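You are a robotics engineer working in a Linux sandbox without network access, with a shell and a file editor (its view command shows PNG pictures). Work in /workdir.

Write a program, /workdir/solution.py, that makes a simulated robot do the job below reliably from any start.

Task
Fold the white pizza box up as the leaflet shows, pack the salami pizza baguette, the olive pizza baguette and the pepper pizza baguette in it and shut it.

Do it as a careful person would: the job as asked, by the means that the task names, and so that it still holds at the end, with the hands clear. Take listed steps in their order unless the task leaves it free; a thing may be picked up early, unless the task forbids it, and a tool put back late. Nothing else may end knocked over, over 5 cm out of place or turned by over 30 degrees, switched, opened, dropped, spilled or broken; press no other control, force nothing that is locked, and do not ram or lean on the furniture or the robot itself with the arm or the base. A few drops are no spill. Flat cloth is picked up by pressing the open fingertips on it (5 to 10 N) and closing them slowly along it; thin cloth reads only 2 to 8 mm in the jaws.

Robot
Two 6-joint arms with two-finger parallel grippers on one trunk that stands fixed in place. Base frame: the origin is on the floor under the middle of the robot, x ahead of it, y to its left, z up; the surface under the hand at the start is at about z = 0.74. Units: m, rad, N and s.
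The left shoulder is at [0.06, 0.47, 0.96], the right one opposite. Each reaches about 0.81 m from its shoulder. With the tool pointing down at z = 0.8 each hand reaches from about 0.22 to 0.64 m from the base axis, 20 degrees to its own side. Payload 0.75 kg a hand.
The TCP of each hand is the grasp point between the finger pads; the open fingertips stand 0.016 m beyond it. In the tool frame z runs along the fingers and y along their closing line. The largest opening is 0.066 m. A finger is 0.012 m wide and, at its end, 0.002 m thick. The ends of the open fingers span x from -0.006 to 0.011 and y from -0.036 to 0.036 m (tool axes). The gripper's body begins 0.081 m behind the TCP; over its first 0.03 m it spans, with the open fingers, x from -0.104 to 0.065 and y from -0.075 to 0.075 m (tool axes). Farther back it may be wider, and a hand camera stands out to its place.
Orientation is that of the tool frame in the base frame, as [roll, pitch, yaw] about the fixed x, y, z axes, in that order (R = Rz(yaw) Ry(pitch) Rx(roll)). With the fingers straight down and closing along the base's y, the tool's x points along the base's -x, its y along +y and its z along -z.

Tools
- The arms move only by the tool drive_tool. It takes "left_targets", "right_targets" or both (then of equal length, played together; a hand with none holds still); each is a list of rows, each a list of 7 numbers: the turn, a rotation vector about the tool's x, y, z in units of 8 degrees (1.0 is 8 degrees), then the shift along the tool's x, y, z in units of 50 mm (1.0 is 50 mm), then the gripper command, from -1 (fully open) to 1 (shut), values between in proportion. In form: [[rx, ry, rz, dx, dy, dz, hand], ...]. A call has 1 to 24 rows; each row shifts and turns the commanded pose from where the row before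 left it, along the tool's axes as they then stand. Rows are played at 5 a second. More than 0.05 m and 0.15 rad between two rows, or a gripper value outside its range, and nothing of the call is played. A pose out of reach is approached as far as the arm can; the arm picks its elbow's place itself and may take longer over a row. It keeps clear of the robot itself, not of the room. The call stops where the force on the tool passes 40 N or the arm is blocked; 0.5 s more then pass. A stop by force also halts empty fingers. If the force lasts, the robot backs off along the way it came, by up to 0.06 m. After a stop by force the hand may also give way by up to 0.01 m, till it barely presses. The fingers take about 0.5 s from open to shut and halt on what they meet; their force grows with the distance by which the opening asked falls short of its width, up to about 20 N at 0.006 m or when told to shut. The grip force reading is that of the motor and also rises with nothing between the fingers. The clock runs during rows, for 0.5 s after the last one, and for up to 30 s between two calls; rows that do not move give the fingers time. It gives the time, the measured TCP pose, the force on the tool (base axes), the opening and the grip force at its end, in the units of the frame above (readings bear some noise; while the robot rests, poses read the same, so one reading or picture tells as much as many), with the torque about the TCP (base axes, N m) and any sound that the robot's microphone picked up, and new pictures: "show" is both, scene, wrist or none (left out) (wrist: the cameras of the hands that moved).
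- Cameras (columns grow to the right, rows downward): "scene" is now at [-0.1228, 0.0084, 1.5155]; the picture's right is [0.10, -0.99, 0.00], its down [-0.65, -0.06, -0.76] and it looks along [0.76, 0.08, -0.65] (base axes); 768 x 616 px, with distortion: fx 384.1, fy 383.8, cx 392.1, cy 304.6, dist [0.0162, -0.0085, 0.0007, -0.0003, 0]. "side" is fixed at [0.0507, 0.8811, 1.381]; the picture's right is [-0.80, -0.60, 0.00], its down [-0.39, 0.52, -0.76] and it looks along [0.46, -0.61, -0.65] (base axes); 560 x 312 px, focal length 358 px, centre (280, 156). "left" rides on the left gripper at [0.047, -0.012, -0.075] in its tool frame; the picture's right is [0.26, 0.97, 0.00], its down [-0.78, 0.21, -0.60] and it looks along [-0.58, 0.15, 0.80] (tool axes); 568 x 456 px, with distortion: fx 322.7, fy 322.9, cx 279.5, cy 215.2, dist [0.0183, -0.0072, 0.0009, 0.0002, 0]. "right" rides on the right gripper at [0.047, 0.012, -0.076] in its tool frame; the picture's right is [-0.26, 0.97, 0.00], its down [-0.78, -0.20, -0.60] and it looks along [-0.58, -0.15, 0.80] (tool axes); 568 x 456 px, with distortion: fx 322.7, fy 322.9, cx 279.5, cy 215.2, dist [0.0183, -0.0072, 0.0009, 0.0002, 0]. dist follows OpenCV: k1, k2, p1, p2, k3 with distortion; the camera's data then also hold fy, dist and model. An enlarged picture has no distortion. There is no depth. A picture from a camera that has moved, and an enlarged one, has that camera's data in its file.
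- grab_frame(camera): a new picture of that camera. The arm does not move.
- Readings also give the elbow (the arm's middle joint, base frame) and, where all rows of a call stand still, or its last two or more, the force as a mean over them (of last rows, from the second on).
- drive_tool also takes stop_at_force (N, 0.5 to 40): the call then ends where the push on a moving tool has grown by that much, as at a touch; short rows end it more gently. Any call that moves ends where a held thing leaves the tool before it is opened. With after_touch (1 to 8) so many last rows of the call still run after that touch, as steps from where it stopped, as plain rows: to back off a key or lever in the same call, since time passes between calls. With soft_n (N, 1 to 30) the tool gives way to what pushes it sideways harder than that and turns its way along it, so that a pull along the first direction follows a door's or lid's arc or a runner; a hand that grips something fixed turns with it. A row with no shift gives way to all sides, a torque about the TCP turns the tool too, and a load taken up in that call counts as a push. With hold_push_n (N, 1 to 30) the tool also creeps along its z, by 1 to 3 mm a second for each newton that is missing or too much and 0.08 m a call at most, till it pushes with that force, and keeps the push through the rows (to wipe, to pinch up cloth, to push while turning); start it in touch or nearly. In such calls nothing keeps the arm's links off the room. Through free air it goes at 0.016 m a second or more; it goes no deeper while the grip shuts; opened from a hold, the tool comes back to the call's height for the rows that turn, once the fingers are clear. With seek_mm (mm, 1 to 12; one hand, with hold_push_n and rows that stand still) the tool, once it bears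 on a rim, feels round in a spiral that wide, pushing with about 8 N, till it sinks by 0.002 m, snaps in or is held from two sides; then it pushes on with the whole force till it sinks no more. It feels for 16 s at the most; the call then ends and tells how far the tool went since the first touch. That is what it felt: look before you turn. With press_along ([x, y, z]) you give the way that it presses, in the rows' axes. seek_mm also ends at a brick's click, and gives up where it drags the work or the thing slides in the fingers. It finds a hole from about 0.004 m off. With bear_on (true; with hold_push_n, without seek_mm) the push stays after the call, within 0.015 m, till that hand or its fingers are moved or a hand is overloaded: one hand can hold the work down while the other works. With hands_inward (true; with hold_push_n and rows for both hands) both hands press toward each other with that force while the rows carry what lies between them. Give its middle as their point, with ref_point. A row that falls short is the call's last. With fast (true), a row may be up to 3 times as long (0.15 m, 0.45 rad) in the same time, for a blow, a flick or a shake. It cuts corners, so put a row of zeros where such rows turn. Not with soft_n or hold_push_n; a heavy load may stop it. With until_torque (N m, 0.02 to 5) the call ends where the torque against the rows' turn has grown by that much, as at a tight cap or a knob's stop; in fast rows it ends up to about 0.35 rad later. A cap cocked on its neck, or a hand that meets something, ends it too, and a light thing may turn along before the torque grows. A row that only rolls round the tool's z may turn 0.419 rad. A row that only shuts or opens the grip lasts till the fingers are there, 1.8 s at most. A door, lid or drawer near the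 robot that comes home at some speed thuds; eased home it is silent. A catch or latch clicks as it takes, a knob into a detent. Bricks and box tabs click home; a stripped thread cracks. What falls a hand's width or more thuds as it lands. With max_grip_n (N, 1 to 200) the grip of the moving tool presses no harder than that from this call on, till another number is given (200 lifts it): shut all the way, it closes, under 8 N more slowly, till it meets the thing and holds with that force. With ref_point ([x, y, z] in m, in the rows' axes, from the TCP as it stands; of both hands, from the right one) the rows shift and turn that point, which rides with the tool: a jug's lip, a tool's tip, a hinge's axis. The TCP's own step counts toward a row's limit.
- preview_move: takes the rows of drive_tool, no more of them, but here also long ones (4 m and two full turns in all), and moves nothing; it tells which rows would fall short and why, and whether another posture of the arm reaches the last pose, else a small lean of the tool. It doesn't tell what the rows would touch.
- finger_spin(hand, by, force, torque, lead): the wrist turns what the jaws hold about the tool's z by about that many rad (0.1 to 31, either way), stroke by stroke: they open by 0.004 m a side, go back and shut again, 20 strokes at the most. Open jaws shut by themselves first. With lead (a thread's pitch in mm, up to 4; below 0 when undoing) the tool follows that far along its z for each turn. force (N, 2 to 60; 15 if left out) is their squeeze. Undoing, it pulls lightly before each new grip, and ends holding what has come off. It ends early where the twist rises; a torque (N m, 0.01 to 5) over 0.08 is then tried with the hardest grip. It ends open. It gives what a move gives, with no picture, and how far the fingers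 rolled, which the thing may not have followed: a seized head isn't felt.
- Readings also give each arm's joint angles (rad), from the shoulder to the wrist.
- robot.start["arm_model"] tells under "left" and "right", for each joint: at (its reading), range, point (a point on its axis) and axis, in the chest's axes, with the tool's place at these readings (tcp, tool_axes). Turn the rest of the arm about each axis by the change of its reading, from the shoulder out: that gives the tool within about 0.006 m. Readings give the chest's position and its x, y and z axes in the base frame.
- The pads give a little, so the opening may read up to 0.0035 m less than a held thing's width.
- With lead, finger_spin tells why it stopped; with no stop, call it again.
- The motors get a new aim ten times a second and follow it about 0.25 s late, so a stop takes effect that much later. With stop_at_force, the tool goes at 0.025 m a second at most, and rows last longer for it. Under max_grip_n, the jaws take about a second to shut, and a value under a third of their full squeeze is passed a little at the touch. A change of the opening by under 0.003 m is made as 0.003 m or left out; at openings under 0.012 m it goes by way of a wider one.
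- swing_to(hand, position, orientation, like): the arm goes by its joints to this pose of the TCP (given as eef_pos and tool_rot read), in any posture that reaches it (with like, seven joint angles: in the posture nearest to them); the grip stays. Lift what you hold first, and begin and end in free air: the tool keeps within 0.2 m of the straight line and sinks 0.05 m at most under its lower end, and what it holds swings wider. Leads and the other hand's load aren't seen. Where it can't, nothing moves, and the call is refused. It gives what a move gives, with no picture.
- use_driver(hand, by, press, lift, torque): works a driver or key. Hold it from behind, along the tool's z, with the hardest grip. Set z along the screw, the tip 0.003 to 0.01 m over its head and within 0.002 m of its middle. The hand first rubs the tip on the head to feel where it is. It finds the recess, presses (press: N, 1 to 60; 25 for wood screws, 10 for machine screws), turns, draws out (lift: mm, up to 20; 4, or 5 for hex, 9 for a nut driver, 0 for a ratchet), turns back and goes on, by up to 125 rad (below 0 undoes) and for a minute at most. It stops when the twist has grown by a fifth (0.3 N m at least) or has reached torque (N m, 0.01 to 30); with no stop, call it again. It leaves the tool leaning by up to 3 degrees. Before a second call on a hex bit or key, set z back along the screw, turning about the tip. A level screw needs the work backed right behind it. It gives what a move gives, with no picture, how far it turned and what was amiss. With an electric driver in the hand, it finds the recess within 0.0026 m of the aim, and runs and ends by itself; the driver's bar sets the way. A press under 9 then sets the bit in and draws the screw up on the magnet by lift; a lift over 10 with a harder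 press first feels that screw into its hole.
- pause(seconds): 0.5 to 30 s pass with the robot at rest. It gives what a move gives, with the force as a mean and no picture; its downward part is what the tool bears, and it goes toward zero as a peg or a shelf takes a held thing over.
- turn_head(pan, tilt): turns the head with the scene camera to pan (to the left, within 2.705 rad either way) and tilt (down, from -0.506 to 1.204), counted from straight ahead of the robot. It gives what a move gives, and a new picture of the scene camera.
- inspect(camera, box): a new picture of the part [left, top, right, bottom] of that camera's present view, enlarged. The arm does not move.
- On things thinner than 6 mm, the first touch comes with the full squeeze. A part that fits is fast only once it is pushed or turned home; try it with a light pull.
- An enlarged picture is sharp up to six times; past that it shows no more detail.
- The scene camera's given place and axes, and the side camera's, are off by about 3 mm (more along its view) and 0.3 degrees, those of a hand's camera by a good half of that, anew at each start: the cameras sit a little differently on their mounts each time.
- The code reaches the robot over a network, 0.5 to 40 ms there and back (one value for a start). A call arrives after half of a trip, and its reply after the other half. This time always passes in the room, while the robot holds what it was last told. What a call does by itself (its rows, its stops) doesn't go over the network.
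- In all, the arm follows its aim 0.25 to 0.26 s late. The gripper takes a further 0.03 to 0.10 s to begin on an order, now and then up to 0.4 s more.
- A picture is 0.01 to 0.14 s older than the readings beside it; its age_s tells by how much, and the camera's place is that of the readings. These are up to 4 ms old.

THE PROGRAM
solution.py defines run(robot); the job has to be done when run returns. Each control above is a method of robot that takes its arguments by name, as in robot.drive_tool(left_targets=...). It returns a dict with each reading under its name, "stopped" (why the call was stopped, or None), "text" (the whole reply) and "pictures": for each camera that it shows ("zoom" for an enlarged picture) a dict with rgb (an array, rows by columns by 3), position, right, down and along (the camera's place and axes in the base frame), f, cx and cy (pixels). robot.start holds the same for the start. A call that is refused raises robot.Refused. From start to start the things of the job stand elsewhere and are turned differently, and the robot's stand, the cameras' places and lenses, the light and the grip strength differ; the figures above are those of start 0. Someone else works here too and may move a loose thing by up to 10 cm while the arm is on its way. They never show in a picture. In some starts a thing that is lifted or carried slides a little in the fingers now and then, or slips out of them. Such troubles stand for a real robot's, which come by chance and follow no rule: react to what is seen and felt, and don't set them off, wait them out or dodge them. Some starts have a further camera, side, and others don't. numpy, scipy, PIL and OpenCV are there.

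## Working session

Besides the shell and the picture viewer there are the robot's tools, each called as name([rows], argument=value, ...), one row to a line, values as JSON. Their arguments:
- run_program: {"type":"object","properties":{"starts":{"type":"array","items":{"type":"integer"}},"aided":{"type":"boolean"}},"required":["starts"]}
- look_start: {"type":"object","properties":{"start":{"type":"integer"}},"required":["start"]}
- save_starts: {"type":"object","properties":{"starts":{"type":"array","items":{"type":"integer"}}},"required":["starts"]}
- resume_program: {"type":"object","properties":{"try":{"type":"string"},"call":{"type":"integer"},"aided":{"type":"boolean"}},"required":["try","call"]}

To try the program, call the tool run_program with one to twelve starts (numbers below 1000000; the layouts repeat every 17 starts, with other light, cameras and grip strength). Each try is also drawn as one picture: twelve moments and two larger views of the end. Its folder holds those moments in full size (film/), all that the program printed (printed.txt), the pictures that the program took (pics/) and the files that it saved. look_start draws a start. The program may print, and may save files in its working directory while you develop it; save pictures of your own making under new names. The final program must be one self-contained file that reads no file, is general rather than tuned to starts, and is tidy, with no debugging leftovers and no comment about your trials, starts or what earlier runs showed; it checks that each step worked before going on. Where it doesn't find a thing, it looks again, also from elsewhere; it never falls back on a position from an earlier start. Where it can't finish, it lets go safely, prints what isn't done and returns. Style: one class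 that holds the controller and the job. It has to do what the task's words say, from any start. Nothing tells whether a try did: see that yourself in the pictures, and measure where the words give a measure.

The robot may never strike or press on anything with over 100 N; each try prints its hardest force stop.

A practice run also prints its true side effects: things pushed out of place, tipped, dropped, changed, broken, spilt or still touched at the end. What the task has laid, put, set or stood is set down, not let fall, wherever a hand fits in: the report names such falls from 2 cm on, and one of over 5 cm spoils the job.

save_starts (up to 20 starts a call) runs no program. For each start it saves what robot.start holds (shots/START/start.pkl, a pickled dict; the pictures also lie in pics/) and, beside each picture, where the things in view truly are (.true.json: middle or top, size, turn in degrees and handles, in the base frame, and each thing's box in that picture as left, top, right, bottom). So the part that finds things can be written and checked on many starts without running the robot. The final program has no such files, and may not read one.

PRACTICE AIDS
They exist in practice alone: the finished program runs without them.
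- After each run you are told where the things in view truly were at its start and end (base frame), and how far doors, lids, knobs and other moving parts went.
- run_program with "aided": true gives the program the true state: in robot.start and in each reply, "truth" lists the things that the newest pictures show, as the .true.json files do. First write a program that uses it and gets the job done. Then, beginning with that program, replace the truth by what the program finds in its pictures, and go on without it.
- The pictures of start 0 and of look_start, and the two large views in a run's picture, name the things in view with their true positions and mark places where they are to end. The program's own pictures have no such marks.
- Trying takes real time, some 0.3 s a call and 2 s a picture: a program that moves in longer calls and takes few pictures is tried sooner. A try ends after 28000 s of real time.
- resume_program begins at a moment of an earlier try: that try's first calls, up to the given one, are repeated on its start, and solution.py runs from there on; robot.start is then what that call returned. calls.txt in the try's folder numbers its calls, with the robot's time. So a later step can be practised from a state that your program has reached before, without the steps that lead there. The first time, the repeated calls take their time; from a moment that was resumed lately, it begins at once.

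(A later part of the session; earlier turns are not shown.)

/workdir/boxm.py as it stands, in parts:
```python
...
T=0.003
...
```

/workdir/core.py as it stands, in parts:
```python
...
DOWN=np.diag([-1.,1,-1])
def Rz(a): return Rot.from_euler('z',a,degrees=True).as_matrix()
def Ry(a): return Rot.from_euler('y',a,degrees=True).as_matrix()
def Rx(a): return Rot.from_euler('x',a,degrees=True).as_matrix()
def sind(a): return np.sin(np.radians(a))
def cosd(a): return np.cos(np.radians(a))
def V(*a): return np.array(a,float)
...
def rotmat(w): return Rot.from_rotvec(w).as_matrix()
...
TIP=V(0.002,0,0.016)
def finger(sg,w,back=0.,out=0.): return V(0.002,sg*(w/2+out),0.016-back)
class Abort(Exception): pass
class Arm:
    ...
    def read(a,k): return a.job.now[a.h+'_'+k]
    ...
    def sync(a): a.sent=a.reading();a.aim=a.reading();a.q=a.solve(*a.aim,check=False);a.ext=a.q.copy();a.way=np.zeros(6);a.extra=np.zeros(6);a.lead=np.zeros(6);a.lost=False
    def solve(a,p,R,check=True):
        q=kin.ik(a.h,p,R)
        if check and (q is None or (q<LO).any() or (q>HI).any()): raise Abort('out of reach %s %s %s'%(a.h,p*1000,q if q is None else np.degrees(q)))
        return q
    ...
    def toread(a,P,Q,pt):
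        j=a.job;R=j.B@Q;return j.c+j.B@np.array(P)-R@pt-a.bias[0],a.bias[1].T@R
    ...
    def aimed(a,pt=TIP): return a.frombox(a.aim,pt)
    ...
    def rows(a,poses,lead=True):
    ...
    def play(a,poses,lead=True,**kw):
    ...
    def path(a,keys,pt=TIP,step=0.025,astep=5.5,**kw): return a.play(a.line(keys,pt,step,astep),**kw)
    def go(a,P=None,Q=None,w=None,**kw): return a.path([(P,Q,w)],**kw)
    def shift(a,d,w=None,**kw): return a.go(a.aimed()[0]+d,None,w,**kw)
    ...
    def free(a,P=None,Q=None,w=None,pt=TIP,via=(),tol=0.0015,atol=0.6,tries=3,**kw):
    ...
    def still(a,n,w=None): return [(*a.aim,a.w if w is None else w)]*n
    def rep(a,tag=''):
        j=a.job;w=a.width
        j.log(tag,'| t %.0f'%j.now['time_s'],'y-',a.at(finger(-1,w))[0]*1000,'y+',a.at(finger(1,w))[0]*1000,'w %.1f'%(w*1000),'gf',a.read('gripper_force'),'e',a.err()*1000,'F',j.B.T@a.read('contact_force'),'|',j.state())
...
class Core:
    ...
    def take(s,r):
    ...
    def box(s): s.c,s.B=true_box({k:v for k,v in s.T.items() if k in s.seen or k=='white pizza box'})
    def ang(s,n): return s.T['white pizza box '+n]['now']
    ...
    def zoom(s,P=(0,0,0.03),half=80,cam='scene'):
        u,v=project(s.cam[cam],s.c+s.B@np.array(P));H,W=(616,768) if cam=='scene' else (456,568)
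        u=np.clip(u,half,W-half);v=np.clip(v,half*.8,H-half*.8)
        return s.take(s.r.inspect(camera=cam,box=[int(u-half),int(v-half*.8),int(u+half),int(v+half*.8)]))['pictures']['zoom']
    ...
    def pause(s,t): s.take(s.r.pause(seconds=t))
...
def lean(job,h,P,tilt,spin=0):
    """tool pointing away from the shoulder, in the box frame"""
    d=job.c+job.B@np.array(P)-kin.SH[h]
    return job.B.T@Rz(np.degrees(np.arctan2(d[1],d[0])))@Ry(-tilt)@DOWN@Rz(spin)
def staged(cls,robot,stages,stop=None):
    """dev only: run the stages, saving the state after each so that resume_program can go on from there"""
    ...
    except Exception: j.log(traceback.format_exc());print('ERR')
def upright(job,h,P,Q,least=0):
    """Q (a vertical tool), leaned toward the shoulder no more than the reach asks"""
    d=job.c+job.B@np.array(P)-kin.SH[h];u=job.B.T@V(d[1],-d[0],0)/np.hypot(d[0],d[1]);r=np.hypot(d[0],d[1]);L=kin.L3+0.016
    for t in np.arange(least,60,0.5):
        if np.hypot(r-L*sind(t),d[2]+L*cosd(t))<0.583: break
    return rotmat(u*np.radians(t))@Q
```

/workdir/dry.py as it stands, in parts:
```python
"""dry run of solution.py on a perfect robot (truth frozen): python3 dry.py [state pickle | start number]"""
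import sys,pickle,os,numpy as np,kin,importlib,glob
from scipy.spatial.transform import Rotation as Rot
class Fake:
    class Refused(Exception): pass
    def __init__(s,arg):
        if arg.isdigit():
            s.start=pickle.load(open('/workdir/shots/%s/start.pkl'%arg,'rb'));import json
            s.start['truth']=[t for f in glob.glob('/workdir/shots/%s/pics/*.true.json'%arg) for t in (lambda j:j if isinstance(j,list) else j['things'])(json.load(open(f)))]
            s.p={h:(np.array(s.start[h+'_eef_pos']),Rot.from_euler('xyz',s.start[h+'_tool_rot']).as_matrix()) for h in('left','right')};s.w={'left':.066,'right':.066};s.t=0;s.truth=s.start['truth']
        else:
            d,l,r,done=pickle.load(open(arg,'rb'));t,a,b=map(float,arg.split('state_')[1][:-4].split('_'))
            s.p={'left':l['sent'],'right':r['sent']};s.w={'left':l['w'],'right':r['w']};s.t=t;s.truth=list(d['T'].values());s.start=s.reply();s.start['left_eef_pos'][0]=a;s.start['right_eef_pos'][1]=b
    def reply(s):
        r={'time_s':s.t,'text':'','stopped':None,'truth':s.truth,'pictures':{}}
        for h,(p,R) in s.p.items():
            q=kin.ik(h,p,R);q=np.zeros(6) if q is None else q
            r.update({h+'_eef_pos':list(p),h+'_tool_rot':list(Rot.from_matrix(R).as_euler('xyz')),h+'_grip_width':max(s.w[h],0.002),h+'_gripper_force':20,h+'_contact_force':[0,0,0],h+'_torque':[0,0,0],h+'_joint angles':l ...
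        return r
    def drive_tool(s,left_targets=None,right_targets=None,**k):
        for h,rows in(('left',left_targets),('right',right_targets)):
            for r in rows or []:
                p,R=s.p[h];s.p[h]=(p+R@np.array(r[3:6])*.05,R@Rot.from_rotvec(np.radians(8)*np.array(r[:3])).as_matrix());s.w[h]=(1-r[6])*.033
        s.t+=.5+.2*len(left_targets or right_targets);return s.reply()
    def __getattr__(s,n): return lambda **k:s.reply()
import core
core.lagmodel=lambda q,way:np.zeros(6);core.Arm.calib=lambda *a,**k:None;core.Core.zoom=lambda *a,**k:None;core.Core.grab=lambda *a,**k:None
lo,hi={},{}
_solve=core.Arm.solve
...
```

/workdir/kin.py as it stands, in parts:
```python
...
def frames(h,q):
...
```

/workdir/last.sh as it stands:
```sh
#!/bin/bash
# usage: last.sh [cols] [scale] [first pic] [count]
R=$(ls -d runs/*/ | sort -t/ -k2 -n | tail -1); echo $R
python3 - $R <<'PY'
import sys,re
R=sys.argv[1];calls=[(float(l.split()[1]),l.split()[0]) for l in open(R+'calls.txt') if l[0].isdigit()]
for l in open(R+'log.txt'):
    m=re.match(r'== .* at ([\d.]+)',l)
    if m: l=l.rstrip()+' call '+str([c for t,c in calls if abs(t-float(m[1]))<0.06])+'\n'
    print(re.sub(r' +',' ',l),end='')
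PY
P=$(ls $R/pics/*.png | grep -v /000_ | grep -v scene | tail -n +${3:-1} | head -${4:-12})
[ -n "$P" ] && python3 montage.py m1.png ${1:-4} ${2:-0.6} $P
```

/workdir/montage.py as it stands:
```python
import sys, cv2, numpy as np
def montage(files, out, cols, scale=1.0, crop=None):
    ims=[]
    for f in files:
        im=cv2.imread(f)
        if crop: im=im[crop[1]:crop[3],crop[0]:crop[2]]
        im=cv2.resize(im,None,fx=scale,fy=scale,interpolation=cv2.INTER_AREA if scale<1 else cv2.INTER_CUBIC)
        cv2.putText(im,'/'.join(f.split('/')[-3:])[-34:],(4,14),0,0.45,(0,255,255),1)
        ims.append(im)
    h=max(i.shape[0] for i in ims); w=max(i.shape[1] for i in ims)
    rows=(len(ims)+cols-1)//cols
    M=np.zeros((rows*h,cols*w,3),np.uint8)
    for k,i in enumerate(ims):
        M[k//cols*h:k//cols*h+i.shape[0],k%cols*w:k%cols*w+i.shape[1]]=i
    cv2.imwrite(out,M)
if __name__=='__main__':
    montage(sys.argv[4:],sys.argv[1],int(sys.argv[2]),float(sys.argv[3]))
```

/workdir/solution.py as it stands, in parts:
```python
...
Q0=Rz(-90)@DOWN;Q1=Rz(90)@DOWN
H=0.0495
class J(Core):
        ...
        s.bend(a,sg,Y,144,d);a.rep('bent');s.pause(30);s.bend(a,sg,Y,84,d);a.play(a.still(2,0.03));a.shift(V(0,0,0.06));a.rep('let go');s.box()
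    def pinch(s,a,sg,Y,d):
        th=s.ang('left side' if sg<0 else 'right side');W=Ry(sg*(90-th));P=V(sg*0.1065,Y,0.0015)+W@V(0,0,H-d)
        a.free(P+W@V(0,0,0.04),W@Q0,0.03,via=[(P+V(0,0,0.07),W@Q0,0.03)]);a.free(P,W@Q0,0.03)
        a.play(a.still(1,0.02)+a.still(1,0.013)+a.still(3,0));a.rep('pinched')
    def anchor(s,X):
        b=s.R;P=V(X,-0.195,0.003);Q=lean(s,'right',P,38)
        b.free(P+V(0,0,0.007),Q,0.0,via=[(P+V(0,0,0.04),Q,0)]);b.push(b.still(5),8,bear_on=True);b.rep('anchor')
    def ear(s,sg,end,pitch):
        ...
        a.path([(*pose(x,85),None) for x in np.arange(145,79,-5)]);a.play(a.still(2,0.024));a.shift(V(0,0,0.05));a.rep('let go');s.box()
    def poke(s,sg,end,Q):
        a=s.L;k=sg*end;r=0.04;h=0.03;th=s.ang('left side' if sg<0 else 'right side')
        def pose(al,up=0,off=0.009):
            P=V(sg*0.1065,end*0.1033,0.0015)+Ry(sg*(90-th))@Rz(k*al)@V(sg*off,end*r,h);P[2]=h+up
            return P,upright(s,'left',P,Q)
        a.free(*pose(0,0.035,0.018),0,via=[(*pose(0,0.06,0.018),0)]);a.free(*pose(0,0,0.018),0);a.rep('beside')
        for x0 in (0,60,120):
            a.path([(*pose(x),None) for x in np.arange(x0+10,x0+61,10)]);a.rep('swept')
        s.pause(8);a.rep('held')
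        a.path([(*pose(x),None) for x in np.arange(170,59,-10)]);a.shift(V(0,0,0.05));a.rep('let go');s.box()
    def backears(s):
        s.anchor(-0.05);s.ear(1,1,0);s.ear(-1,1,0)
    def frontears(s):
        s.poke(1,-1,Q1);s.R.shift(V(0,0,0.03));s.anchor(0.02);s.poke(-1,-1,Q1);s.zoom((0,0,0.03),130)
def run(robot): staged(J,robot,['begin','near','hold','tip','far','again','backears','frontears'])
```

```bash
cd /workdir; ./last.sh 2 0.8
```

```text
runs/041_start2/
resume (0.08999999999999841, '/workdir/runs/040_start2/state_158.3_0.5695_0.1531.pkl')
pinched | t 174 y- [-113.8 29.9 26.9] y+ [-111.9 29.9 27.4] w 2.0 gf 23.3 e [ 0.7 -0.1 -0.9] F [0. 2.1 0.1] | box 1 -0 2 y-3 t0 LS 75 RS 83 LF 1 RF -1 LB -1
bent | t 178 y- [-85.7 30.3 22.3] y+ [-84.1 30.3 20.1] w 2.7 gf 22.7 e [-0.6 0.3 1. ] F [-12.2 2.7 9.1] | box 3 2 1 y-2 t0 LS 138 RS 83 LF -3 LB -3 RB -1
let go | t 215 y- [-124.2 30.2 86.4] y+ [-94.4 30.1 89.4] w 30.0 gf 0.1 e [ 0.1 0.2 -3.4] F [-1.5 1.6 -5.4] | box -0 3 2 y-3 t0 LS 84 RS 83 LF -1 RF -1 LB -1 RB -1 FW 1
== again done at 215.1 call ['85']
anchor | t 220 y- [ -47.2 -191. 7.7] y+ [ -47.2 -191. 7.7] w 0.0 gf 18.5 e [ 2.8 4. -2.3] F [ -6.1 -10.5 10.7] | box 1 3 2 y-3 t0 LS 84 RS 83 LF -1 RF -1 LB -1 RB -1
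pinched | t 231 y- [109.7 149.4 28.1] y+ [111.7 149.4 27.9] w 2.0 gf 23.3 e [-0. 0.1 -0.2] F [ 0.6 -0.4 -0.2] | box 2 6 2 y-2 t0 RS 83 LF -1 RF -1 RB -1 RW 1
spun | t 239 y- [87.3 73.9 29.8] y+ [85.5 74.9 29.9] w 2.0 gf 22.7 e [ 0.4 11. -0.6] F [-12.2 7.3 2.5] | box 1 7 2 y-2 t0 LS 84 RS 86 LF -1 RF -1 RB 150 RW 1
held | t 259 y- [88.5 73.3 29.1] y+ [86.8 74.3 29.2] w 2.0 gf 23.0 e [ 1.7 10.3 -1.3] F [-1. 6.4 3.2] | box 2 7 2 y-2 t0 LS 84 RS 86 LF -1 RF -1 RB 150 RW 1
let go | t 265 y- [ 60.4 102.2 80.8] y+ [ 64.5 125.8 80.5] w 23.9 gf 0.0 e [-1.3 2.7 -1.7] F [-2.5 0.8 -5.9] | box 0 7 2 y-2 t0 RS 83 LF -1 RF -1 LB -1 RB 80 RW 1
pinched | t 276 y- [-109.2 149.3 27.7] y+ [-111.2 149.3 27.5] w 2.0 gf 22.7 e [-0.1 -0. -0.7] F [-5.7 -0.9 3. ] | box -0 -0 2 y-2 t0 LS 84 LF -1 RF -1 RB 80
spun | t 284 y- [-86.2 61.4 29.6] y+ [-84.5 62.4 29.8] w 2.0 gf 22.9 e [ 0.6 -1.5 -0.7] F [ 7. -4.8 -1.2] | box -0 1 1 y-2 t0 LS 86 RS 83 LF -1 RF -1 LB 149 RB 80
held | t 304 y- [-87.2 61.2 30.2] y+ [-85.5 62.2 30.4] w 2.0 gf 23.1 e [-0.4 -1.8 -0.1] F [ 0. -1.3 -3.6] | box 1 1 2 y-2 t0 LS 85 RS 83 LF -1 RF -1 LB 150 RB 80
let go | t 310 y- [-61.2 98.8 80.2] y+ [-65.5 122.3 79.8] w 23.9 gf 0.1 e [ 0.4 -0.7 -2.4] F [-2.8 -0.3 -5.8] | box -0 1 2 y-2 t0 LS 84 LF -1 RF -1 LB 80 RB 80
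== backears done at 310.2 call ['118']
beside | t 320 y- [ 127.5 -143.2 30.5] y+ [ 127.5 -143.2 30.5] w 0.0 gf 18.2 e [-0.4 0.1 0.5] F [-3.3 2.6 -4.6] | box -0 -0 2 y-2 t0 LS 84 RS 83 LF -1 RF 1 RB 80
swept | t 322 y- [ 80.6 -132.5 30.8] y+ [ 80.6 -132.5 30.8] w 0.0 gf 17.8 e [ 0.5 -1.4 0.8] F [ 17.9 -10.8 -2.4] | box -0 -0 2 y-2 t0 LS 84 RS 92 LF -1 RF 60 LB 80 RB 80
swept | t 324 y- [ 70.3 -95.4 32.1] y+ [ 70.3 -95.4 32.1] w 0.0 gf 18.0 e [-0.8 -4.3 2.1] F [14.3 -9.8 -1.4] | box -5 3 1 y0 t0 LS 84 RS 92 LF -1 RF 124 LB 80 RB 80
swept | t 326 y- [ 98.6 -64.1 28.4] y+ [ 98.6 -64.1 28.4] w 0.0 gf 17.9 e [-2.5 -0.8 -1.6] F [-15.3 4.9 1.1] | box -5 3 2 y0 t0 LS 84 RS 72 LF -1 RF 172 LB 80 RB 80
held | t 334 y- [100.2 -63.6 28.4] y+ [100.2 -63.6 28.4] w 0.0 gf 17.9 e [-0.9 -0.3 -1.6] F [-8.5 3.9 1.5] | box -5 3 2 y0 t0 LS 84 RS 71 LF -1 RF 172 LB 80 RB 80
let go | t 338 y- [ 77.5 -131.8 79.2] y+ [ 77.5 -131.8 79.2] w 0.0 gf 18.5 e [-2.6 -0.7 -0.8] F [-2.5 2.3 -4.7] | box -5 3 2 y0 t0 LS 84 RS 70 LF -1 RF 103 RB 80
anchor | t 346 y- [ 23. -192.2 12.2] y+ [ 23. -192.2 12.2] w 0.0 gf 18.1 e [3. 2.8 2.2] F [-2.3 -2.5 3.1] | box -2 -4 1 y0 t0 LS 84 RS 70 LF -1 RF 102 RB 80
 text: stopped in row 10 (left hand): the arm was blocked (hand on the other arm); the commanded pose is now the measured one
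 text: stopped in row 5 (left hand): the force on the tool passed its limit at 47 N (the readings are from after the stop) (hand on the other arm); the commanded pose is now the measured one
beside | t 350 y- [ -49.8 -100. 80.3] y+ [ -59.4 -102.2 79.7] w 9.9 gf 0.1 e [-0. 0. 0.] F [-3.3 9.3 4.2] | box 3 -6 2 y0 t0 LS 84 RS 70 LF -1 RF 102 LB 80 RB 80 WT -1 IW 1
 text: stopped in row 4 (left hand): the force on the tool passed its limit at 46 N (the readings are from after the stop) (hand on the other arm); the commanded pose is now the measured one
swept | t 351 y- [ -47.9 -104.3 78.8] y+ [ -47.9 -104.3 78.8] w 0.0 gf 0.0 e [-0. 0. 0.] F [4.8 1.6 4.4] | box 4 -8 2 y0 t0 LS 84 RS 70 LF -1 RF 102 LB 80 RB 80 WT -1 IW 1
 text: stopped in row 4 (left hand): the force on the tool passed its limit at 47 N (the readings are from after the stop) (hand on the other arm); the commanded pose is now the measured one
swept | t 352 y- [ -40.1 -105.3 78.5] y+ [ -40.1 -105.3 78.5] w 0.0 gf 0.0 e [0. 0. 0.] F [5. 2.1 5.8] | box 6 -9 2 y0 t0 LS 84 RS 70 LF -1 RF 102 LB 80 RB 80 WT -1 IW 1
swept | t 354 y- [-105.1 -66.5 28.6] y+ [-105.1 -66.5 28.6] w 0.0 gf 0.1 e [-4.5 -3.2 -1.4] F [ 7.9 -5.7 -4.5] | box 6 -8 2 y1 t0 LS 72 RS 70 LF -1 RF 102 LB 80 RB 80 WT -1 IW 1
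held | t 363 y- [-106. -66. 29.] y+ [-106. -66. 29.] w 0.0 gf 0.0 e [-5.4 -2.7 -1. ] F [ 5.5 -4.2 -4.3] | box 6 -8 2 y0 t0 LS 71 RS 70 LF -1 RF 102 LB 80 RB 80 WT -1 IW 1
let go | t 366 y- [ -91.8 -126. 61. ] y+ [ -91.8 -126. 61. ] w 0.0 gf 0.0 e [-12.3 5.1 -19. ] F [ 2.1 0.1 -19.4] | box 6 -8 2 y0 t0 LS 71 RS 70 LF -1 RF 102 LB 80 RB 80 WT -1 IW 1
== frontears done at 366.5 call ['147', '148']
```

```bash
cd /workdir
cat > body.py <<'E'
import numpy as np,kin
from scipy.spatial import cKDTree
def cub(x,y,z,st=0.009):
    g=[np.linspace(a,b,int(np.ceil((b-a)/st))+1) for a,b in(x,y,z)];P=np.stack(np.meshgrid(*g),-1).reshape(-1,3)
    return P[np.any([np.isclose(P[:,i],g[i][0])|np.isclose(P[:,i],g[i][-1]) for i in range(3)],0)]
def hand(h):
    s=1 if h=='right' else -1
    return np.vstack([cub((-.035,.035),(-.075,.075),(-.111,-.081)),cub((-.104,-.06),(-.022,.022),(-.125,-.085)),cub((-.07,-.03),(-.015,.015),(-.15,-.115)),
      cub((.035,.065),(s*.012-.013,s*.012+.013),(-.095,-.068)),cub((-.032,.032),(-.03,.03),(-.22,-.111))])
HAND={h:hand(h) for h in('left','right')}
def fingers(w):
    return np.array([(x*(0.006+0.012*t)+.002,sg*(w/2+o*(0.002+0.034*t)),0.016-0.097*t) for t in np.linspace(0,1,12) for x in(-1,1) for sg in(-1,1) for o in(0,.5,1)])
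def cloud(h,p,R,w):
    q=kin.ik(h,p,R);out=[HAND[h]@R.T+p,fingers(w)@R.T+p]
    if q is not None:
        o=kin.frames(h,q)[3];ring=np.array([[1,0,0],[-1,0,0],[0,1,0],[0,-1,0],[0,0,1],[0,0,-1]])*0.03
        out.append(np.vstack([o[2]+(o[3]-o[2])*t+ring for t in np.linspace(0,1,20)]))
    return out
def gap(a,b): return cKDTree(np.vstack(a)).query(np.vstack(b))[0].min()
E
python3 - <<'E'
s=open('dry.py').read()
s=s.replace("        for h,rows in(('left',left_targets),('right',right_targets)):\n            for r in rows or []:\n","        for i in range(len(left_targets or right_targets)):\n          for h,rows in(('left',left_targets),('right',right_targets)):\n            for r in (rows or [])[i:i+1]:\n")
s=s.replace("s.w[h]=(1-r[6])*.033\n","s.w[h]=(1-r[6])*.033\n          s.check()\n")
s=s.replace("    def __getattr__","""    def check(s):
        C={h:body.cloud(h,*s.p[h],s.w[h]) for h in s.p};B=np.vstack([C[h][0] for h in C]);A=np.vstack([np.vstack(c) for c in C.values()])
        v={'hands':body.gap(C['left'],C['right']),'table':np.where(B[:,0]>0.27,B[:,2]-.74,1).min(),'platform':np.hypot(np.maximum(A[:,0]-.16,0),np.maximum(A[:,2]-.833,0)).min()}
        t=[t for t in s.truth if t['name']=='baking tray']
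        if t: d=np.abs(A[:,:2]-t[0]['centre'][:2]);v['tray']=np.where((d[:,0]<.13)&(d[:,1]<.105),A[:,2]-np.where((d[:,0]<.115)&(d[:,1]<.085),.766,.753),1).min()
        st=[f.name for f in traceback.extract_stack() if f.filename.endswith('solution.py')][1:3]
        for k,x in v.items():
            if x<0.025: worst[(*st,k)]=min(worst.get((*st,k),1),x)
    def __getattr__""")
s=s.replace("class Fake:","import body,traceback\nworst={}\nclass Fake:")
s+="print(*['%s %.0f;'%('/'.join(k),v*1000) for k,v in worst.items()])\n"
open('dry.py','w').write(s)
s=open('solution.py').read()
i=s.index('    def poke')
s=s[:i]+'''    def poke(s,sg,end,Q):
        a=s.L;k=sg*end;r=0.04;h=0.05;th=s.ang('left side' if sg<0 else 'right side');pt=TIP-V(0,0,0.02)
        def pose(al,up=0,off=0.009):
            P=V(sg*0.1065,end*0.1033,0.0015)+Ry(sg*(90-th))@Rz(k*al)@V(sg*off,end*r,h);P[2]=h+up
            return P,upright(s,'left',P+V(0,0,-0.02),Q)
        a.free(*pose(0,0.035,0.018),0,via=[(*pose(140,0.06),0),(*pose(0,0.05,0.018),0)],pt=pt);a.free(*pose(0,0,0.018),0,pt=pt);a.rep('beside')
        for x0 in (0,50,100):
            a.path([(*pose(x),None) for x in np.arange(x0+10,x0+51,10)],pt);a.rep('swept')
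        s.pause(20);a.rep('held')
        a.path([(*pose(x),None) for x in np.arange(140,59,-10)]+[(*pose(60,0.045),None),(*pose(140,0.06),None)],pt);a.rep('let go');s.box()
    def backears(s):
        s.anchor(0);s.ear(1,1,0);s.ear(-1,1,0)
    def frontears(s):
        Q=Rx(-20)@Q1;s.poke(1,-1,Q);s.poke(-1,-1,Q);s.zoom((0,0,0.03),130)
def run(robot): staged(J,robot,['begin','near','hold','tip','far','again','backears','frontears'])
'''
open('solution.py','w').write(s)
s=open('core.py').read()
i=s.index('def upright')
s=s[:i]+'''def upright(job,h,P,Q):
    """Q leaned toward the shoulder no more than the reach asks"""
    d=job.c+job.B@np.array(P)-kin.SH[h];u=job.B.T@V(d[1],-d[0],0)/np.hypot(d[0],d[1]);L=kin.L3+0.016
    for t in np.arange(0,60,0.5):
        R=rotmat(u*np.radians(t))@Q
        if np.linalg.norm(d-L*job.B@R[:,2])<0.583: break
    return R
'''
open('core.py','w').write(s)
E
python3 dry.py 041:215.1
```

```text
['backears', 'frontears']
right [55. 33. 60.  0. 20. -0.] [55. 59. 89.  0. 26. -0.]
left [  5.   1.  40.  -3.  26. -88.] [ 43.  63. 136.  33.  84. 113.]
backears/anchor/tray 24; backears/ear/tray 24; frontears/poke/tray 24; frontears/poke/hands 14;
```

```bash
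cd /workdir; cat >> core.py <<'E'
def both(j,L,R,**kw):
    for a,ps in((j.L,L),(j.R,R)):
        for p,Q,w in ps: a.solve(p,Q)
    rl,rr=[],[]
    for l,r in zip(L,R):
        x,y=j.L.rows([l]),j.R.rows([r]);n=max(len(x),len(y))
        rl+=x+[[0.]*6+x[-1][6:]]*(n-len(x));rr+=y+[[0.]*6+y[-1][6:]]*(n-len(y))
    for i in range(0,len(rl),24):
        j.take(j.r.drive_tool(left_targets=rl[i:i+24],right_targets=rr[i:i+24],**kw))
        if j.now['stopped']: j.L.sync();j.R.sync();return False
    return True
E
python3 - <<'E'
s=open('solution.py').read()
s=s.replace("Q=Rx(-20)@Q1;s.poke","Q=Rx(-27)@Q1;s.poke")
s=s.replace("def pinch(s,a,sg,Y,d):","def pinch(s,a,sg,Y,d,Q0=Q0):")
i=s.index('def run(robot)')
s=s[:i]+'''    def inner(s,be,at,off):
        d=lambda x:V(0,sind(x),cosd(x))
        return V(0,-0.1065,0.0507)+0.0069*d(be/2)+at*d(be)+off*d(be-90)
    def rise(s):
        a=s.L;b=s.R;X=-0.075;r=0.088
        tool=lambda P,t=40:upright(s,'right',P,lean(s,'right',P,t))
        b.shift(V(0,-0.01,0.03));P=V(X,-0.235,0.03);b.free(P,tool(P),0)
        s.pinch(a,-1,0.045,0.024,Q1);Pa,Qa=a.aimed()
        a.shift(V(0,0,0.04),step=0.01);a.rep('lifted')
        P=V(X,-0.1065-r,0.008);b.free(P,tool(P),0,via=[(P+V(0,-0.025,0.006),tool(P),0)]);b.rep('under');s.zoom((0,-0.1,0.03),130)
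        a.go(Pa+V(0,0,-0.002),step=0.01);a.rep('lowered')
        c0=s.c.copy();d=s.B@V(0,-0.09,0)
        for ths in (range(10,50,5),range(50,91,5)):
            L,R=[],[]
            for th in ths:
                s.c=c0+d*(1-cosd(th));P=V(X,-0.1065-r*cosd(th)-0.005*sind(th),0.0015+r*sind(th))
                L.append((*a.toread(Pa+V(0,0,-0.002),Qa,TIP),0));R.append((*b.toread(P,tool(P),TIP),0))
            both(s,L,R);b.rep('raised')
        s.box();s.zoom((0,-0.1,0.03),130)
    def over(s):
        a=s.L;b=s.R;X=-0.075
        tool=lambda P,t=35:upright(s,'right',P,lean(s,'right',P,t))
        for b0 in (0,40,80):
            b.path([(P,tool(P),0) for P in [s.inner(be,0.032,0.005)+V(X,0,0) for be in range(b0+8,b0+41,8)]]);b.rep('over')
        s.zoom((0,-0.1,0.03),130)
        a.play(a.still(2,0.03));a.shift(V(0,0.02,0.07));a.rep('left off');s.box()
    def tuck(s):
        a=s.L;b=s.R;X=0.045
        def pose(be,up=0,gap=0.004):
            P=s.inner(be,0.034,0.0025)+V(X,0,up);w=P[1]+0.108+gap
            return (*a.toread(P,upright(s,'left',P,Rx(-5)@DOWN),finger(1,w)),w)
        P=s.inner(120,0.034,0.0025)+V(X,0,0);Q=upright(s,'left',P,Rx(-5)@DOWN);w=0.05
        a.free(P+V(0,0,0.035),Q,w,pt=finger(1,w),via=[(P+V(0,0.1,0.07),Q,w)])
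        a.play([pose(120,u,0.01) for u in (0.025,0.015,0.007,0)]+[pose(b) for b in (125,130,135)]);a.rep('taken')
        b.shift(V(-0.01,-0.03,0.05));b.shift(V(0,-0.08,0.02))
        a.play([pose(b) for b in range(140,161,5)]);a.rep('down')
        a.play([pose(b,0,0) for b in (165,170,175)]);a.rep('down')
        a.play([(*pose(180,0,0)[:2],0)]*4);a.rep('squeezed');s.zoom((0,-0.1,0.03),100)
        a.play(a.still(2,0.04));a.shift(V(0,0,0.06));a.rep('let go');s.box();s.zoom((0,-0.1,0.03),100)
def run(robot): staged(J,robot,['begin','near','hold','tip','far','again','backears','frontears','rise','over','tuck'])
'''
open('solution.py','w').write(s)
E
python3 dry.py 041:215.1
```

```text
ABORT out of reach right [362.5 136.8 853.1] [ 63.   46.4  75.7  38.9   2.5 -39.9]
['backears', 'frontears', 'rise', 'over']
right [ 55.  33.  42.  -0.   5. -11.] [65. 69. 89. 10. 35.  0.]
left [  5.   1.  41.  -6.  26. -88.] [ 41.  63. 136.  50.  84. 133.]
backears/anchor/tray 24; backears/ear/tray 24; frontears/poke/tray 24; frontears/poke/hands 24; rise/tray 24; over/hands 1; tuck/hands 3;
```

```bash
cd /workdir; python3 - <<'E'
s=open('dry.py').read()
s=s.replace("lo,hi={},{}","_box=core.Core.box\ncore.Core.box=lambda s:_box(s) if not s.B[1,0] else None\nlo,hi={},{}")
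open('dry.py','w').write(s)
s=open('solution.py').read()
s=s.replace("s.pinch(a,-1,0.045,0.024,Q1)","s.pinch(a,-1,0.035,0.024,Rx(-20)@Q1)")
open('solution.py','w').write(s)
E
python3 dry.py 041:215.1
```

```text
['backears', 'frontears', 'rise', 'over', 'tuck']
right [ 55.  29.  58.  -0.   8. -11.] [62. 59. 93.  7. 33.  0.]
left [  5.   1.  41.  -3.  23. -88.] [ 41.  63. 136.  50.  84. 107.]
backears/anchor/tray 24; backears/ear/tray 24; frontears/poke/tray 24; frontears/poke/hands 24; rise/tray 24; tuck/hands 14;
```

resume_program(try="041_start2", call=85, aided=true)

```text
start 2: the program ran to its end; ended at 437 s after 100 calls; force stops 0; side effects: none; picture: runs/042_start2/film.png
truly, at the start (base frame, m): white pizza box middle [0.461, 0.281, 0.741], turned -3.0 degrees; salami pizza baguette middle [0.536, -0.107, 0.754], turned 87.0 degrees; white pizza box inside top [0.461, 0.283, 0.743], turned -3.0 degrees; olive pizza baguette middle [0.456, -0.097, 0.754], turned 85.0 degrees; pepper pizza baguette middle [0.377, -0.086, 0.754], turned 83.0 degrees; white pizza box left side middle [0.33, 0.287, 0.741], turned to 0.0 degrees (shut 90.0, open 0.0); white pizza box front wall middle [0.455, 0.15, 0.741], turned to -0.0 degrees (shut 90.0, open 0.0); white pizza box left front ear middle [0.324, 0.155, 0.741], turned to -0.0 degrees (shut 90.0, open 0.0); white pizza box wall top middle [0.454, 0.122, 0.741], turned to -0.0 degrees (shut 90.0, open 0.0); white pizza box left back ear middle [0.336, 0.418, 0.741], turned to 0.0 degrees (shut 90.0, open 0.0); white pizza box back wall middle [0.467, 0.412, 0.741], turned to 0.0 degrees (shut 90.0, open 0.0); baking tray middle [0.456, -0.097, 0.746], turned 85.0 degrees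; white pizza box inner wall middle [0.453, 0.095, 0.741], turned to 0.0 degrees (shut 90.0, open 0.0); white pizza box right side middle [0.592, 0.275, 0.741], turned to 0.0 degrees (shut 90.0, open 0.0); white pizza box right front ear middle [0.586, 0.143, 0.741], turned to -0.0 degrees (shut 90.0, open 0.0); white pizza box right back ear middle [0.598, 0.406, 0.741], turned to 0.0 degrees (shut 90.0, open 0.0)
truly, at the end (base frame, m): white pizza box middle [0.462, 0.2, 0.741], turned -1.0 degrees; salami pizza baguette middle [0.539, -0.119, 0.754], turned 90.0 degrees; white pizza box inside top [0.462, 0.201, 0.743], turned -1.0 degrees; olive pizza baguette middle [0.459, -0.113, 0.754], turned 88.0 degrees; pepper pizza baguette middle [0.379, -0.107, 0.754], turned 86.0 degrees; white pizza box right front ear middle [0.544, 0.095, 0.772], turned to 90.6 degrees (shut 90.0, open 0.0); white pizza box front wall middle [0.46, 0.069, 0.742], turned to 0.0 degrees (shut 90.0, open 0.0); white pizza box left front ear middle [0.376, 0.092, 0.772], turned to 78.1 degrees (shut 90.0, open 0.0); white pizza box wall top middle [0.459, 0.041, 0.742], turned to -0.0 degrees (shut 90.0, open 0.0); white pizza box inner wall middle [0.458, 0.013, 0.742], turned to 0.1 degrees (shut 90.0, open 0.0); white pizza box right side middle [0.575, 0.197, 0.765], turned to 75.7 degrees (shut 90.0, open 0.0); baking tray middle [0.459, -0.113, 0.746], turned 88.0 degrees; white pizza box left side middle [0.35, 0.202, 0.766], turned to 76.9 degrees (shut 90.0, open 0.0); white pizza box right back ear middle [0.551, 0.306, 0.772], turned to 80.5 degrees (shut 90.0, open 0.0); white pizza box back wall middle [0.465, 0.331, 0.741], turned to 0.0 degrees (shut 90.0, open 0.0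); white pizza box left back ear middle [0.379, 0.309, 0.771], turned to 80.4 degrees (shut 90.0, open 0.0)
truly, parts that move: white pizza box left side turns from 90 (shut) to 0 (open) degrees: 0 at the start, 0 to 141.4 on the way, 76.9 at the end; white pizza box front wall turns from 90 (shut) to 0 (open) degrees: -0 at the start, -6.9 to 0.6 on the way, 0 at the end; white pizza box left front ear turns from 90 (shut) to 0 (open) degrees: -0 at the start, -11.5 to 160.3 on the way, 78.1 at the end; white pizza box wall top turns from 90 (shut) to 0 (open) degrees: -0 at the start, -2.2 to -0 on the way, -0 at the end; white pizza box left back ear turns from 90 (shut) to 0 (open) degrees: 0 at the start, -11.8 to 149.8 on the way, 80.4 at the end; white pizza box back wall turns from 90 (shut) to 0 (open) degrees: 0 at the start, -3.9 to 0.1 on the way, 0 at the end; white pizza box inner wall turns from 90 (shut) to 0 (open) degrees: 0 at the start, -2 to 0.9 on the way, 0.1 at the end; white pizza box right side turns from 90 (shut) to 0 (open) degrees: 0 at the start, 0 to 92.1 on the way, 75.7 at the end
```

```bash
cd /workdir; ./last.sh 3 0.8 | sed -n '/== backears/,$p'
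```

```text
== backears done at 309.9 call ['117']
beside | t 321 y- [ 133.1 -154.3 37.2] y+ [ 133.1 -154.3 37.2] w 0.0 gf 17.7 e [ 2.9 -2. 5. ] F [20.3 -7.3 -3.2] | box 0 0 1 y-3 t0 LS 84 RS 83 LF -1 RF -1 RB 80
swept | t 322 y- [ 90.2 -145.2 34.8] y+ [ 90.2 -145.2 34.8] w 0.0 gf 17.5 e [ 2.6 -0.2 2.6] F [16.2 -5.8 -3.8] | box 0 0 2 y-3 t0 LS 84 RS 92 LF -1 RF 48 RB 80
swept | t 324 y- [ 74.7 -120.8 37.8] y+ [ 74.7 -120.8 37.8] w 0.0 gf 18.0 e [ 3.1 -6.5 5.6] F [13.6 -8.8 -2.3] | box -2 0 1 y-2 t0 LS 84 RS 92 LF -1 RF 91 LB 80 RB 80
swept | t 326 y- [ 86.8 -87.4 38.1] y+ [ 86.8 -87.4 38.1] w 0.0 gf 18.1 e [ 2. -5.1 5.9] F [-12.5 1.5 5.4] | box -7 2 1 y-1 t0 LS 84 RS 88 LF -1 RF 169 LB 80 RB 80
held | t 346 y- [ 87.3 -82.9 33.4] y+ [ 87.3 -82.9 33.4] w 0.0 gf 18.3 e [ 2.5 -0.7 1.2] F [-2.8 1.2 1.6] | box -7 2 1 y-1 t0 LS 84 RS 77 LF -1 RF 165 LB 80 RB 80
let go | t 349 y- [ 79.9 -88.5 92.8] y+ [ 79.9 -88.5 92.8] w 0.0 gf 18.2 e [-0.1 -1. 0.6] F [12.2 -3.8 -3.5] | box -7 2 1 y-1 t0 LS 84 RS 75 LF -1 RF 98 LB 80 RB 80
beside | t 356 y- [-128.2 -152.5 32. ] y+ [-128.2 -152.5 32. ] w 0.0 gf 17.4 e [ 1.2 -0.1 -0.2] F [ 1.3 -1.7 3.2] | box 0 0 1 y-1 t0 LS 84 RS 75 LF -1 RF 98 LB 80 RB 80
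swept | t 358 y- [ -88. -147. 32.7] y+ [ -88. -147. 32.7] w 0.0 gf 18.1 e [-1.2 -2.1 0.5] F [-8.6 3.5 4.3] | box 0 0 2 y-1 t0 LS 92 RS 75 LF 57 RF 98 LB 80 RB 80
swept | t 359 y- [ -73.8 -122.7 35.2] y+ [ -73.8 -122.7 35.2] w 0.0 gf 18.1 e [-3.1 -8.4 3.1] F [ 3.8 -11.5 -3.5] | box 2 0 1 y-1 t0 LS 92 RS 75 LF 94 RF 98 LB 80 RB 80
swept | t 361 y- [-82.5 -87.5 37.4] y+ [-82.5 -87.5 37.4] w 0.0 gf 18.0 e [ 1.3 -5.3 5.2] F [ 7.3 -8. 0.4] | box 4 1 1 y-2 t0 LS 92 RS 75 LF 160 RF 98 LB 80 RB 80
held | t 381 y- [-82.3 -83.9 37.2] y+ [-82.3 -83.9 37.2] w 0.0 gf 18.1 e [ 1.5 -1.6 5.1] F [ 0.4 -1.6 -1.5] | box 4 1 1 y-2 t0 LS 90 RS 75 LF 160 RF 98 LB 80 RB 80
let go | t 385 y- [-80.2 -88.5 91.1] y+ [-80.2 -88.5 91.1] w 0.0 gf 18.1 e [-1.2 -1. -1.1] F [ 7.8 -5. -4. ] | box 4 1 1 y-2 t0 LS 85 RS 75 LF 97 RF 98 LB 80 RB 80
== frontears done at 384.6 call ['140', '141']
pinched | t 399 y- [-107.4 33.4 27.3] y+ [-109.3 33.4 27.1] w 2.0 gf 22.7 e [ 0.6 -1.6 0.3] F [-1.1 -0.6 -0.6] | box 2 -7 2 y-2 t0 LS 84 LF 96 RF 98 LB 80 RB 80
lifted | t 401 y- [-109.4 34.6 63.9] y+ [-111.4 34.6 63.7] w 2.0 gf 22.9 e [-1.5 -0.4 -3.1] F [-1.8 -0.5 -6.5] | box -1 -7 23 y-2 t9 LS 76 LF 96 RF 98 LB 80 RB 80
under | t 404 y- [ -75.2 -192.7 11.8] y+ [ -75.2 -192.7 11.8] w 0.0 gf 18.2 e [-0.2 1.8 3.8] F [1.2 0.4 7.7] | box 1 -4 36 y-3 t6 LS 85 LF 96 RF 97 LB 80 RB 80 FW -7 IW 1 BW -4
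lowered | t 406 y- [-106.4 38.5 26.5] y+ [-108.6 38.5 26.3] w 2.2 gf 22.4 e [1.4 3.5 1.5] F [-5.8 13.1 21.4] | box 1 -4 1 y-3 t0 LS 86 LF 96 RF 97 LB 80 RB 80
raised | t 408 y- [ -81. -175.5 50.2] y+ [ -81. -175.5 50.2] w 0.0 gf 17.7 e [ -6. -3.3 -13.6] F [ 5.6 11.5 -6.5] | box 6 -2 1 y-1 t0 LS 83 LF 96 RF 97 LB 80 RB 80
raised | t 410 y- [ -79.5 -114. 76.2] y+ [ -79.5 -114. 76.2] w 0.0 gf 17.9 e [ -4.5 -2.5 -13.3] F [ 5.4 12. -5.8] | box 4 -1 1 y-1 t0 LS 83 RS 75 LF 96 RF 97 LB 80 RB 80
== rise done at 410.3 call ['164', '165']
over | t 412 y- [-79.2 -89. 76. ] y+ [-79.2 -89. 76. ] w 0.0 gf 18.5 e [-4.2 -1.6 -8.9] F [ -6.2 -13. 1.9] | box 1 -1 1 y-1 t0 LS 83 RS 75 LF 96 RF 97 LB 80 RB 80
over | t 413 y- [-78.6 -72.2 58.2] y+ [-78.6 -72.2 58.2] w 0.0 gf 17.9 e [-3.6 -0.8 -8.3] F [ -7.8 -15.2 1.4] | box 1 -1 1 y-1 t0 LS 83 RS 75 LF 96 RF 97 LB 80 RB 80
over | t 415 y- [-79.1 -71.6 33.6] y+ [-79.1 -71.6 33.6] w 0.0 gf 17.6 e [-4.1 -1.3 -8.9] F [1.9 2.8 4. ] | box 1 -1 1 y-1 t0 LS 83 RS 75 LF 96 RF 97 LB 80 RB 80
left off | t 418 y- [-99.4 58.9 93.3] y+ [-129.3 59.5 90.6] w 30.0 gf 0.0 e [-1.3 0.9 -2.9] F [-2.5 0.2 -6.5] | box 1 -2 2 y-1 t0 LS 83 RS 75 LF 96 RF 97 LB 80 RB 80
== over done at 418.0 call ['171']
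taken | t 428 y- [ 45.2 -113.4 34.6] y+ [ 45. -75.7 31. ] w 37.9 gf 0.1 e [ 0.1 -1.5 0. ] F [-13.7 10.1 2.6] | box -0 0 1 y-1 t0 LS 83 RS 75 LF 90 RF 97 LB 80 RB 80
down | t 432 y- [ 45.8 -111.6 22.2] y+ [ 45.7 -85.7 19.8] w 26.0 gf 0.1 e [ 0.7 0.2 -1. ] F [-12.5 9.4 3.6] | box -0 0 2 y-1 t0 LS 77 RS 75 LF 78 RF 97 LB 80 RB 80
down | t 433 y- [ 44.8 -109.3 17.6] y+ [ 44.8 -95.3 16.3] w 14.1 gf 0.1 e [-0.2 -1.2 -1. ] F [-15.1 10.8 2.3] | box -0 0 2 y-1 t0 LS 77 RS 75 LF 78 RF 97 LB 80 RB 80
squeezed | t 434 y- [ 45. -104.5 16.6] y+ [ 45. -102.5 16.4] w 2.1 gf 23.1 e [-0. -1. -0.7] F [-14.4 11.8 2.3] | box -0 0 2 y-1 t0 LS 77 RS 76 LF 78 RF 91 LB 80 RB 80
let go | t 437 y- [ 44.5 -121.5 80.1] y+ [ 44.6 -81.6 76.6] w 40.0 gf 0.0 e [-0.4 1. 1.2] F [-1.7 1.5 -4.3] | box -0 0 1 y-1 t0 LS 77 RS 76 LF 78 RF 91 LB 80 RB 80
== tuck done at 437.2 call ['184', '185']
```

```bash
cd /workdir
python3 - <<'E'
s=open('solution.py').read()
s=s.replace("for x0 in (0,50,100):\n            a.path([(*pose(x),None) for x in np.arange(x0+10,x0+51,10)],pt);a.rep('swept')","a.path([(*pose(x),None) for x in np.arange(7,134,9)],pt);a.rep('swept')")
s=s.replace("np.arange(140,59,-10)]+[(*pose(60","np.arange(120,59,-10)]+[(*pose(60")
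s=s.replace("b.shift(V(0,-0.01,0.03));P=V(X,-0.235,0.03);b.free(P,tool(P),0)","b.shift(V(0,0,0.03));s.box();P=V(X,-0.24,0.035);b.free(P,tool(P),0)")
s=s.replace("a.shift(V(0,0,0.04),step=0.01);a.rep('lifted')","a.shift(V(0.009,0,0.06),step=0.01);a.rep('lifted')")
s=s.replace("P=V(X,-0.1065-r,0.008);b.free(P,tool(P),0,via=[(P+V(0,-0.025,0.006),tool(P),0)])","P=V(X,-0.1065-r,0.009);b.free(P,tool(P),0,via=[(P+V(0,-0.03,0.01),tool(P),0)])")
s=s.replace("'rise','over','tuck'])","'rise','over'])")
s=s.replace("        a.play(a.still(2,0.03));a.shift(V(0,0.02,0.07));a.rep('left off');s.box()\n    def tuck(s):\n        a=s.L;b=s.R;X=0.045\n","    def tuck(s):\n        a=s.L;b=s.R;X=0.045\n        a.play(a.still(2,0.03));a.shift(V(0,0.02,0.07));a.rep('left off');s.box()\n")
s=s.replace("        a.go(Pa+V(0,0,-0.002),step=0.01);a.rep('lowered')\n","        a.go(Pa+V(0,0,-0.002),step=0.01);a.rep('lowered')\n        if s.ang('front wall')<5 and not DRY: raise Abort('not under')\n")
s=s.replace("H=0.0495","H=0.0495;DRY='dry' in sys.argv[0]")
open('solution.py','w').write(s)
E
python3 dry.py 042:309.9
```

```text
['frontears', 'rise', 'over']
left [12.  4. 41.  1. 23. 25.] [ 40.  63. 134.  50.  72. 106.]
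right [55. 42. 55. -0.  9. -7.] [62. 57. 88.  6. 35.  0.]
frontears/poke/tray 16; rise/tray 20;
```

resume_program(try="042_start2", call=117, aided=true)

```text
start 2: the program ran to its end; ended at 415 s after 51 calls; force stops 0; side effects: pizza carton inner is still touched; pizza carton left side is still touched; picture: runs/043_start2/film.png
truly, at the start (base frame, m): white pizza box middle [0.461, 0.281, 0.741], turned -3.0 degrees; salami pizza baguette middle [0.536, -0.107, 0.754], turned 87.0 degrees; white pizza box inside top [0.461, 0.283, 0.743], turned -3.0 degrees; olive pizza baguette middle [0.456, -0.097, 0.754], turned 85.0 degrees; pepper pizza baguette middle [0.377, -0.086, 0.754], turned 83.0 degrees; white pizza box left side middle [0.33, 0.287, 0.741], turned to 0.0 degrees (shut 90.0, open 0.0); white pizza box front wall middle [0.455, 0.15, 0.741], turned to -0.0 degrees (shut 90.0, open 0.0); white pizza box left front ear middle [0.324, 0.155, 0.741], turned to -0.0 degrees (shut 90.0, open 0.0); white pizza box wall top middle [0.454, 0.122, 0.741], turned to -0.0 degrees (shut 90.0, open 0.0); white pizza box left back ear middle [0.336, 0.418, 0.741], turned to 0.0 degrees (shut 90.0, open 0.0); white pizza box back wall middle [0.467, 0.412, 0.741], turned to 0.0 degrees (shut 90.0, open 0.0); baking tray middle [0.456, -0.097, 0.746], turned 85.0 degrees; white pizza box inner wall middle [0.453, 0.095, 0.741], turned to 0.0 degrees (shut 90.0, open 0.0); white pizza box right side middle [0.592, 0.275, 0.741], turned to 0.0 degrees (shut 90.0, open 0.0); white pizza box right front ear middle [0.586, 0.143, 0.741], turned to -0.0 degrees (shut 90.0, open 0.0); white pizza box right back ear middle [0.598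, 0.406, 0.741], turned to 0.0 degrees (shut 90.0, open 0.0)
truly, at the end (base frame, m): white pizza box middle [0.46, 0.202, 0.741], turned 1.0 degrees; salami pizza baguette middle [0.536, -0.107, 0.754], turned 87.0 degrees; white pizza box inside top [0.46, 0.203, 0.743], turned 1.0 degrees; olive pizza baguette middle [0.456, -0.097, 0.754], turned 85.0 degrees; pepper pizza baguette middle [0.377, -0.086, 0.754], turned 83.0 degrees; white pizza box left side middle [0.351, 0.2, 0.766], turned to 83.2 degrees (shut 90.0, open 0.0); white pizza box left front ear middle [0.38, 0.107, 0.769], turned to 109.0 degrees (shut 90.0, open 0.0); white pizza box left back ear middle [0.377, 0.308, 0.769], turned to 80.4 degrees (shut 90.0, open 0.0); white pizza box inner wall middle [0.461, 0.127, 0.795], turned to 22.8 degrees (shut 90.0, open 0.0); white pizza box wall top middle [0.462, 0.1, 0.792], turned to 60.8 degrees (shut 90.0, open 0.0); white pizza box front wall middle [0.462, 0.096, 0.766], turned to 92.2 degrees (shut 90.0, open 0.0); white pizza box back wall middle [0.459, 0.333, 0.741], turned to 0.0 degrees (shut 90.0, open 0.0); white pizza box right front ear middle [0.543, 0.108, 0.769], turned to 108.0 degrees (shut 90.0, open 0.0); white pizza box right back ear middle [0.541, 0.31, 0.769], turned to 80.5 degrees (shut 90.0, open 0.0); white pizza box left lid wing middle [0.336, 0.461, 0.742], turned to 0.4 degrees (shut 90.0, open 0.0); white pizza box right side middle [0.57, 0.203, 0.766], turned to 83.3 degrees (shut 90.0, open 0.0)
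truly, parts that move: white pizza box left side turns from 90 (shut) to 0 (open) degrees: 0 at the start, 0 to 92.1 on the way, 83.2 at the end; white pizza box front wall turns from 90 (shut) to 0 (open) degrees: -0 at the start, -1.5 to 92.2 on the way, 92.2 at the end; white pizza box left front ear turns from 90 (shut) to 0 (open) degrees: -0 at the start, -1.1 to 144.3 on the way, 109 at the end; white pizza box wall top turns from 90 (shut) to 0 (open) degrees: -0 at the start, -0.5 to 60.8 on the way, 60.8 at the end; white pizza box left back ear turns from 90 (shut) to 0 (open) degrees: 0 at the start, -1.1 to 149.8 on the way, 80.4 at the end; white pizza box back wall turns from 90 (shut) to 0 (open) degrees: 0 at the start, -1.1 to 0.6 on the way, 0 at the end; white pizza box inner wall turns from 90 (shut) to 0 (open) degrees: 0 at the start, -0.3 to 22.8 on the way, 22.8 at the end; white pizza box right side turns from 90 (shut) to 0 (open) degrees: 0 at the start, 0 to 91.7 on the way, 83.3 at the end
```

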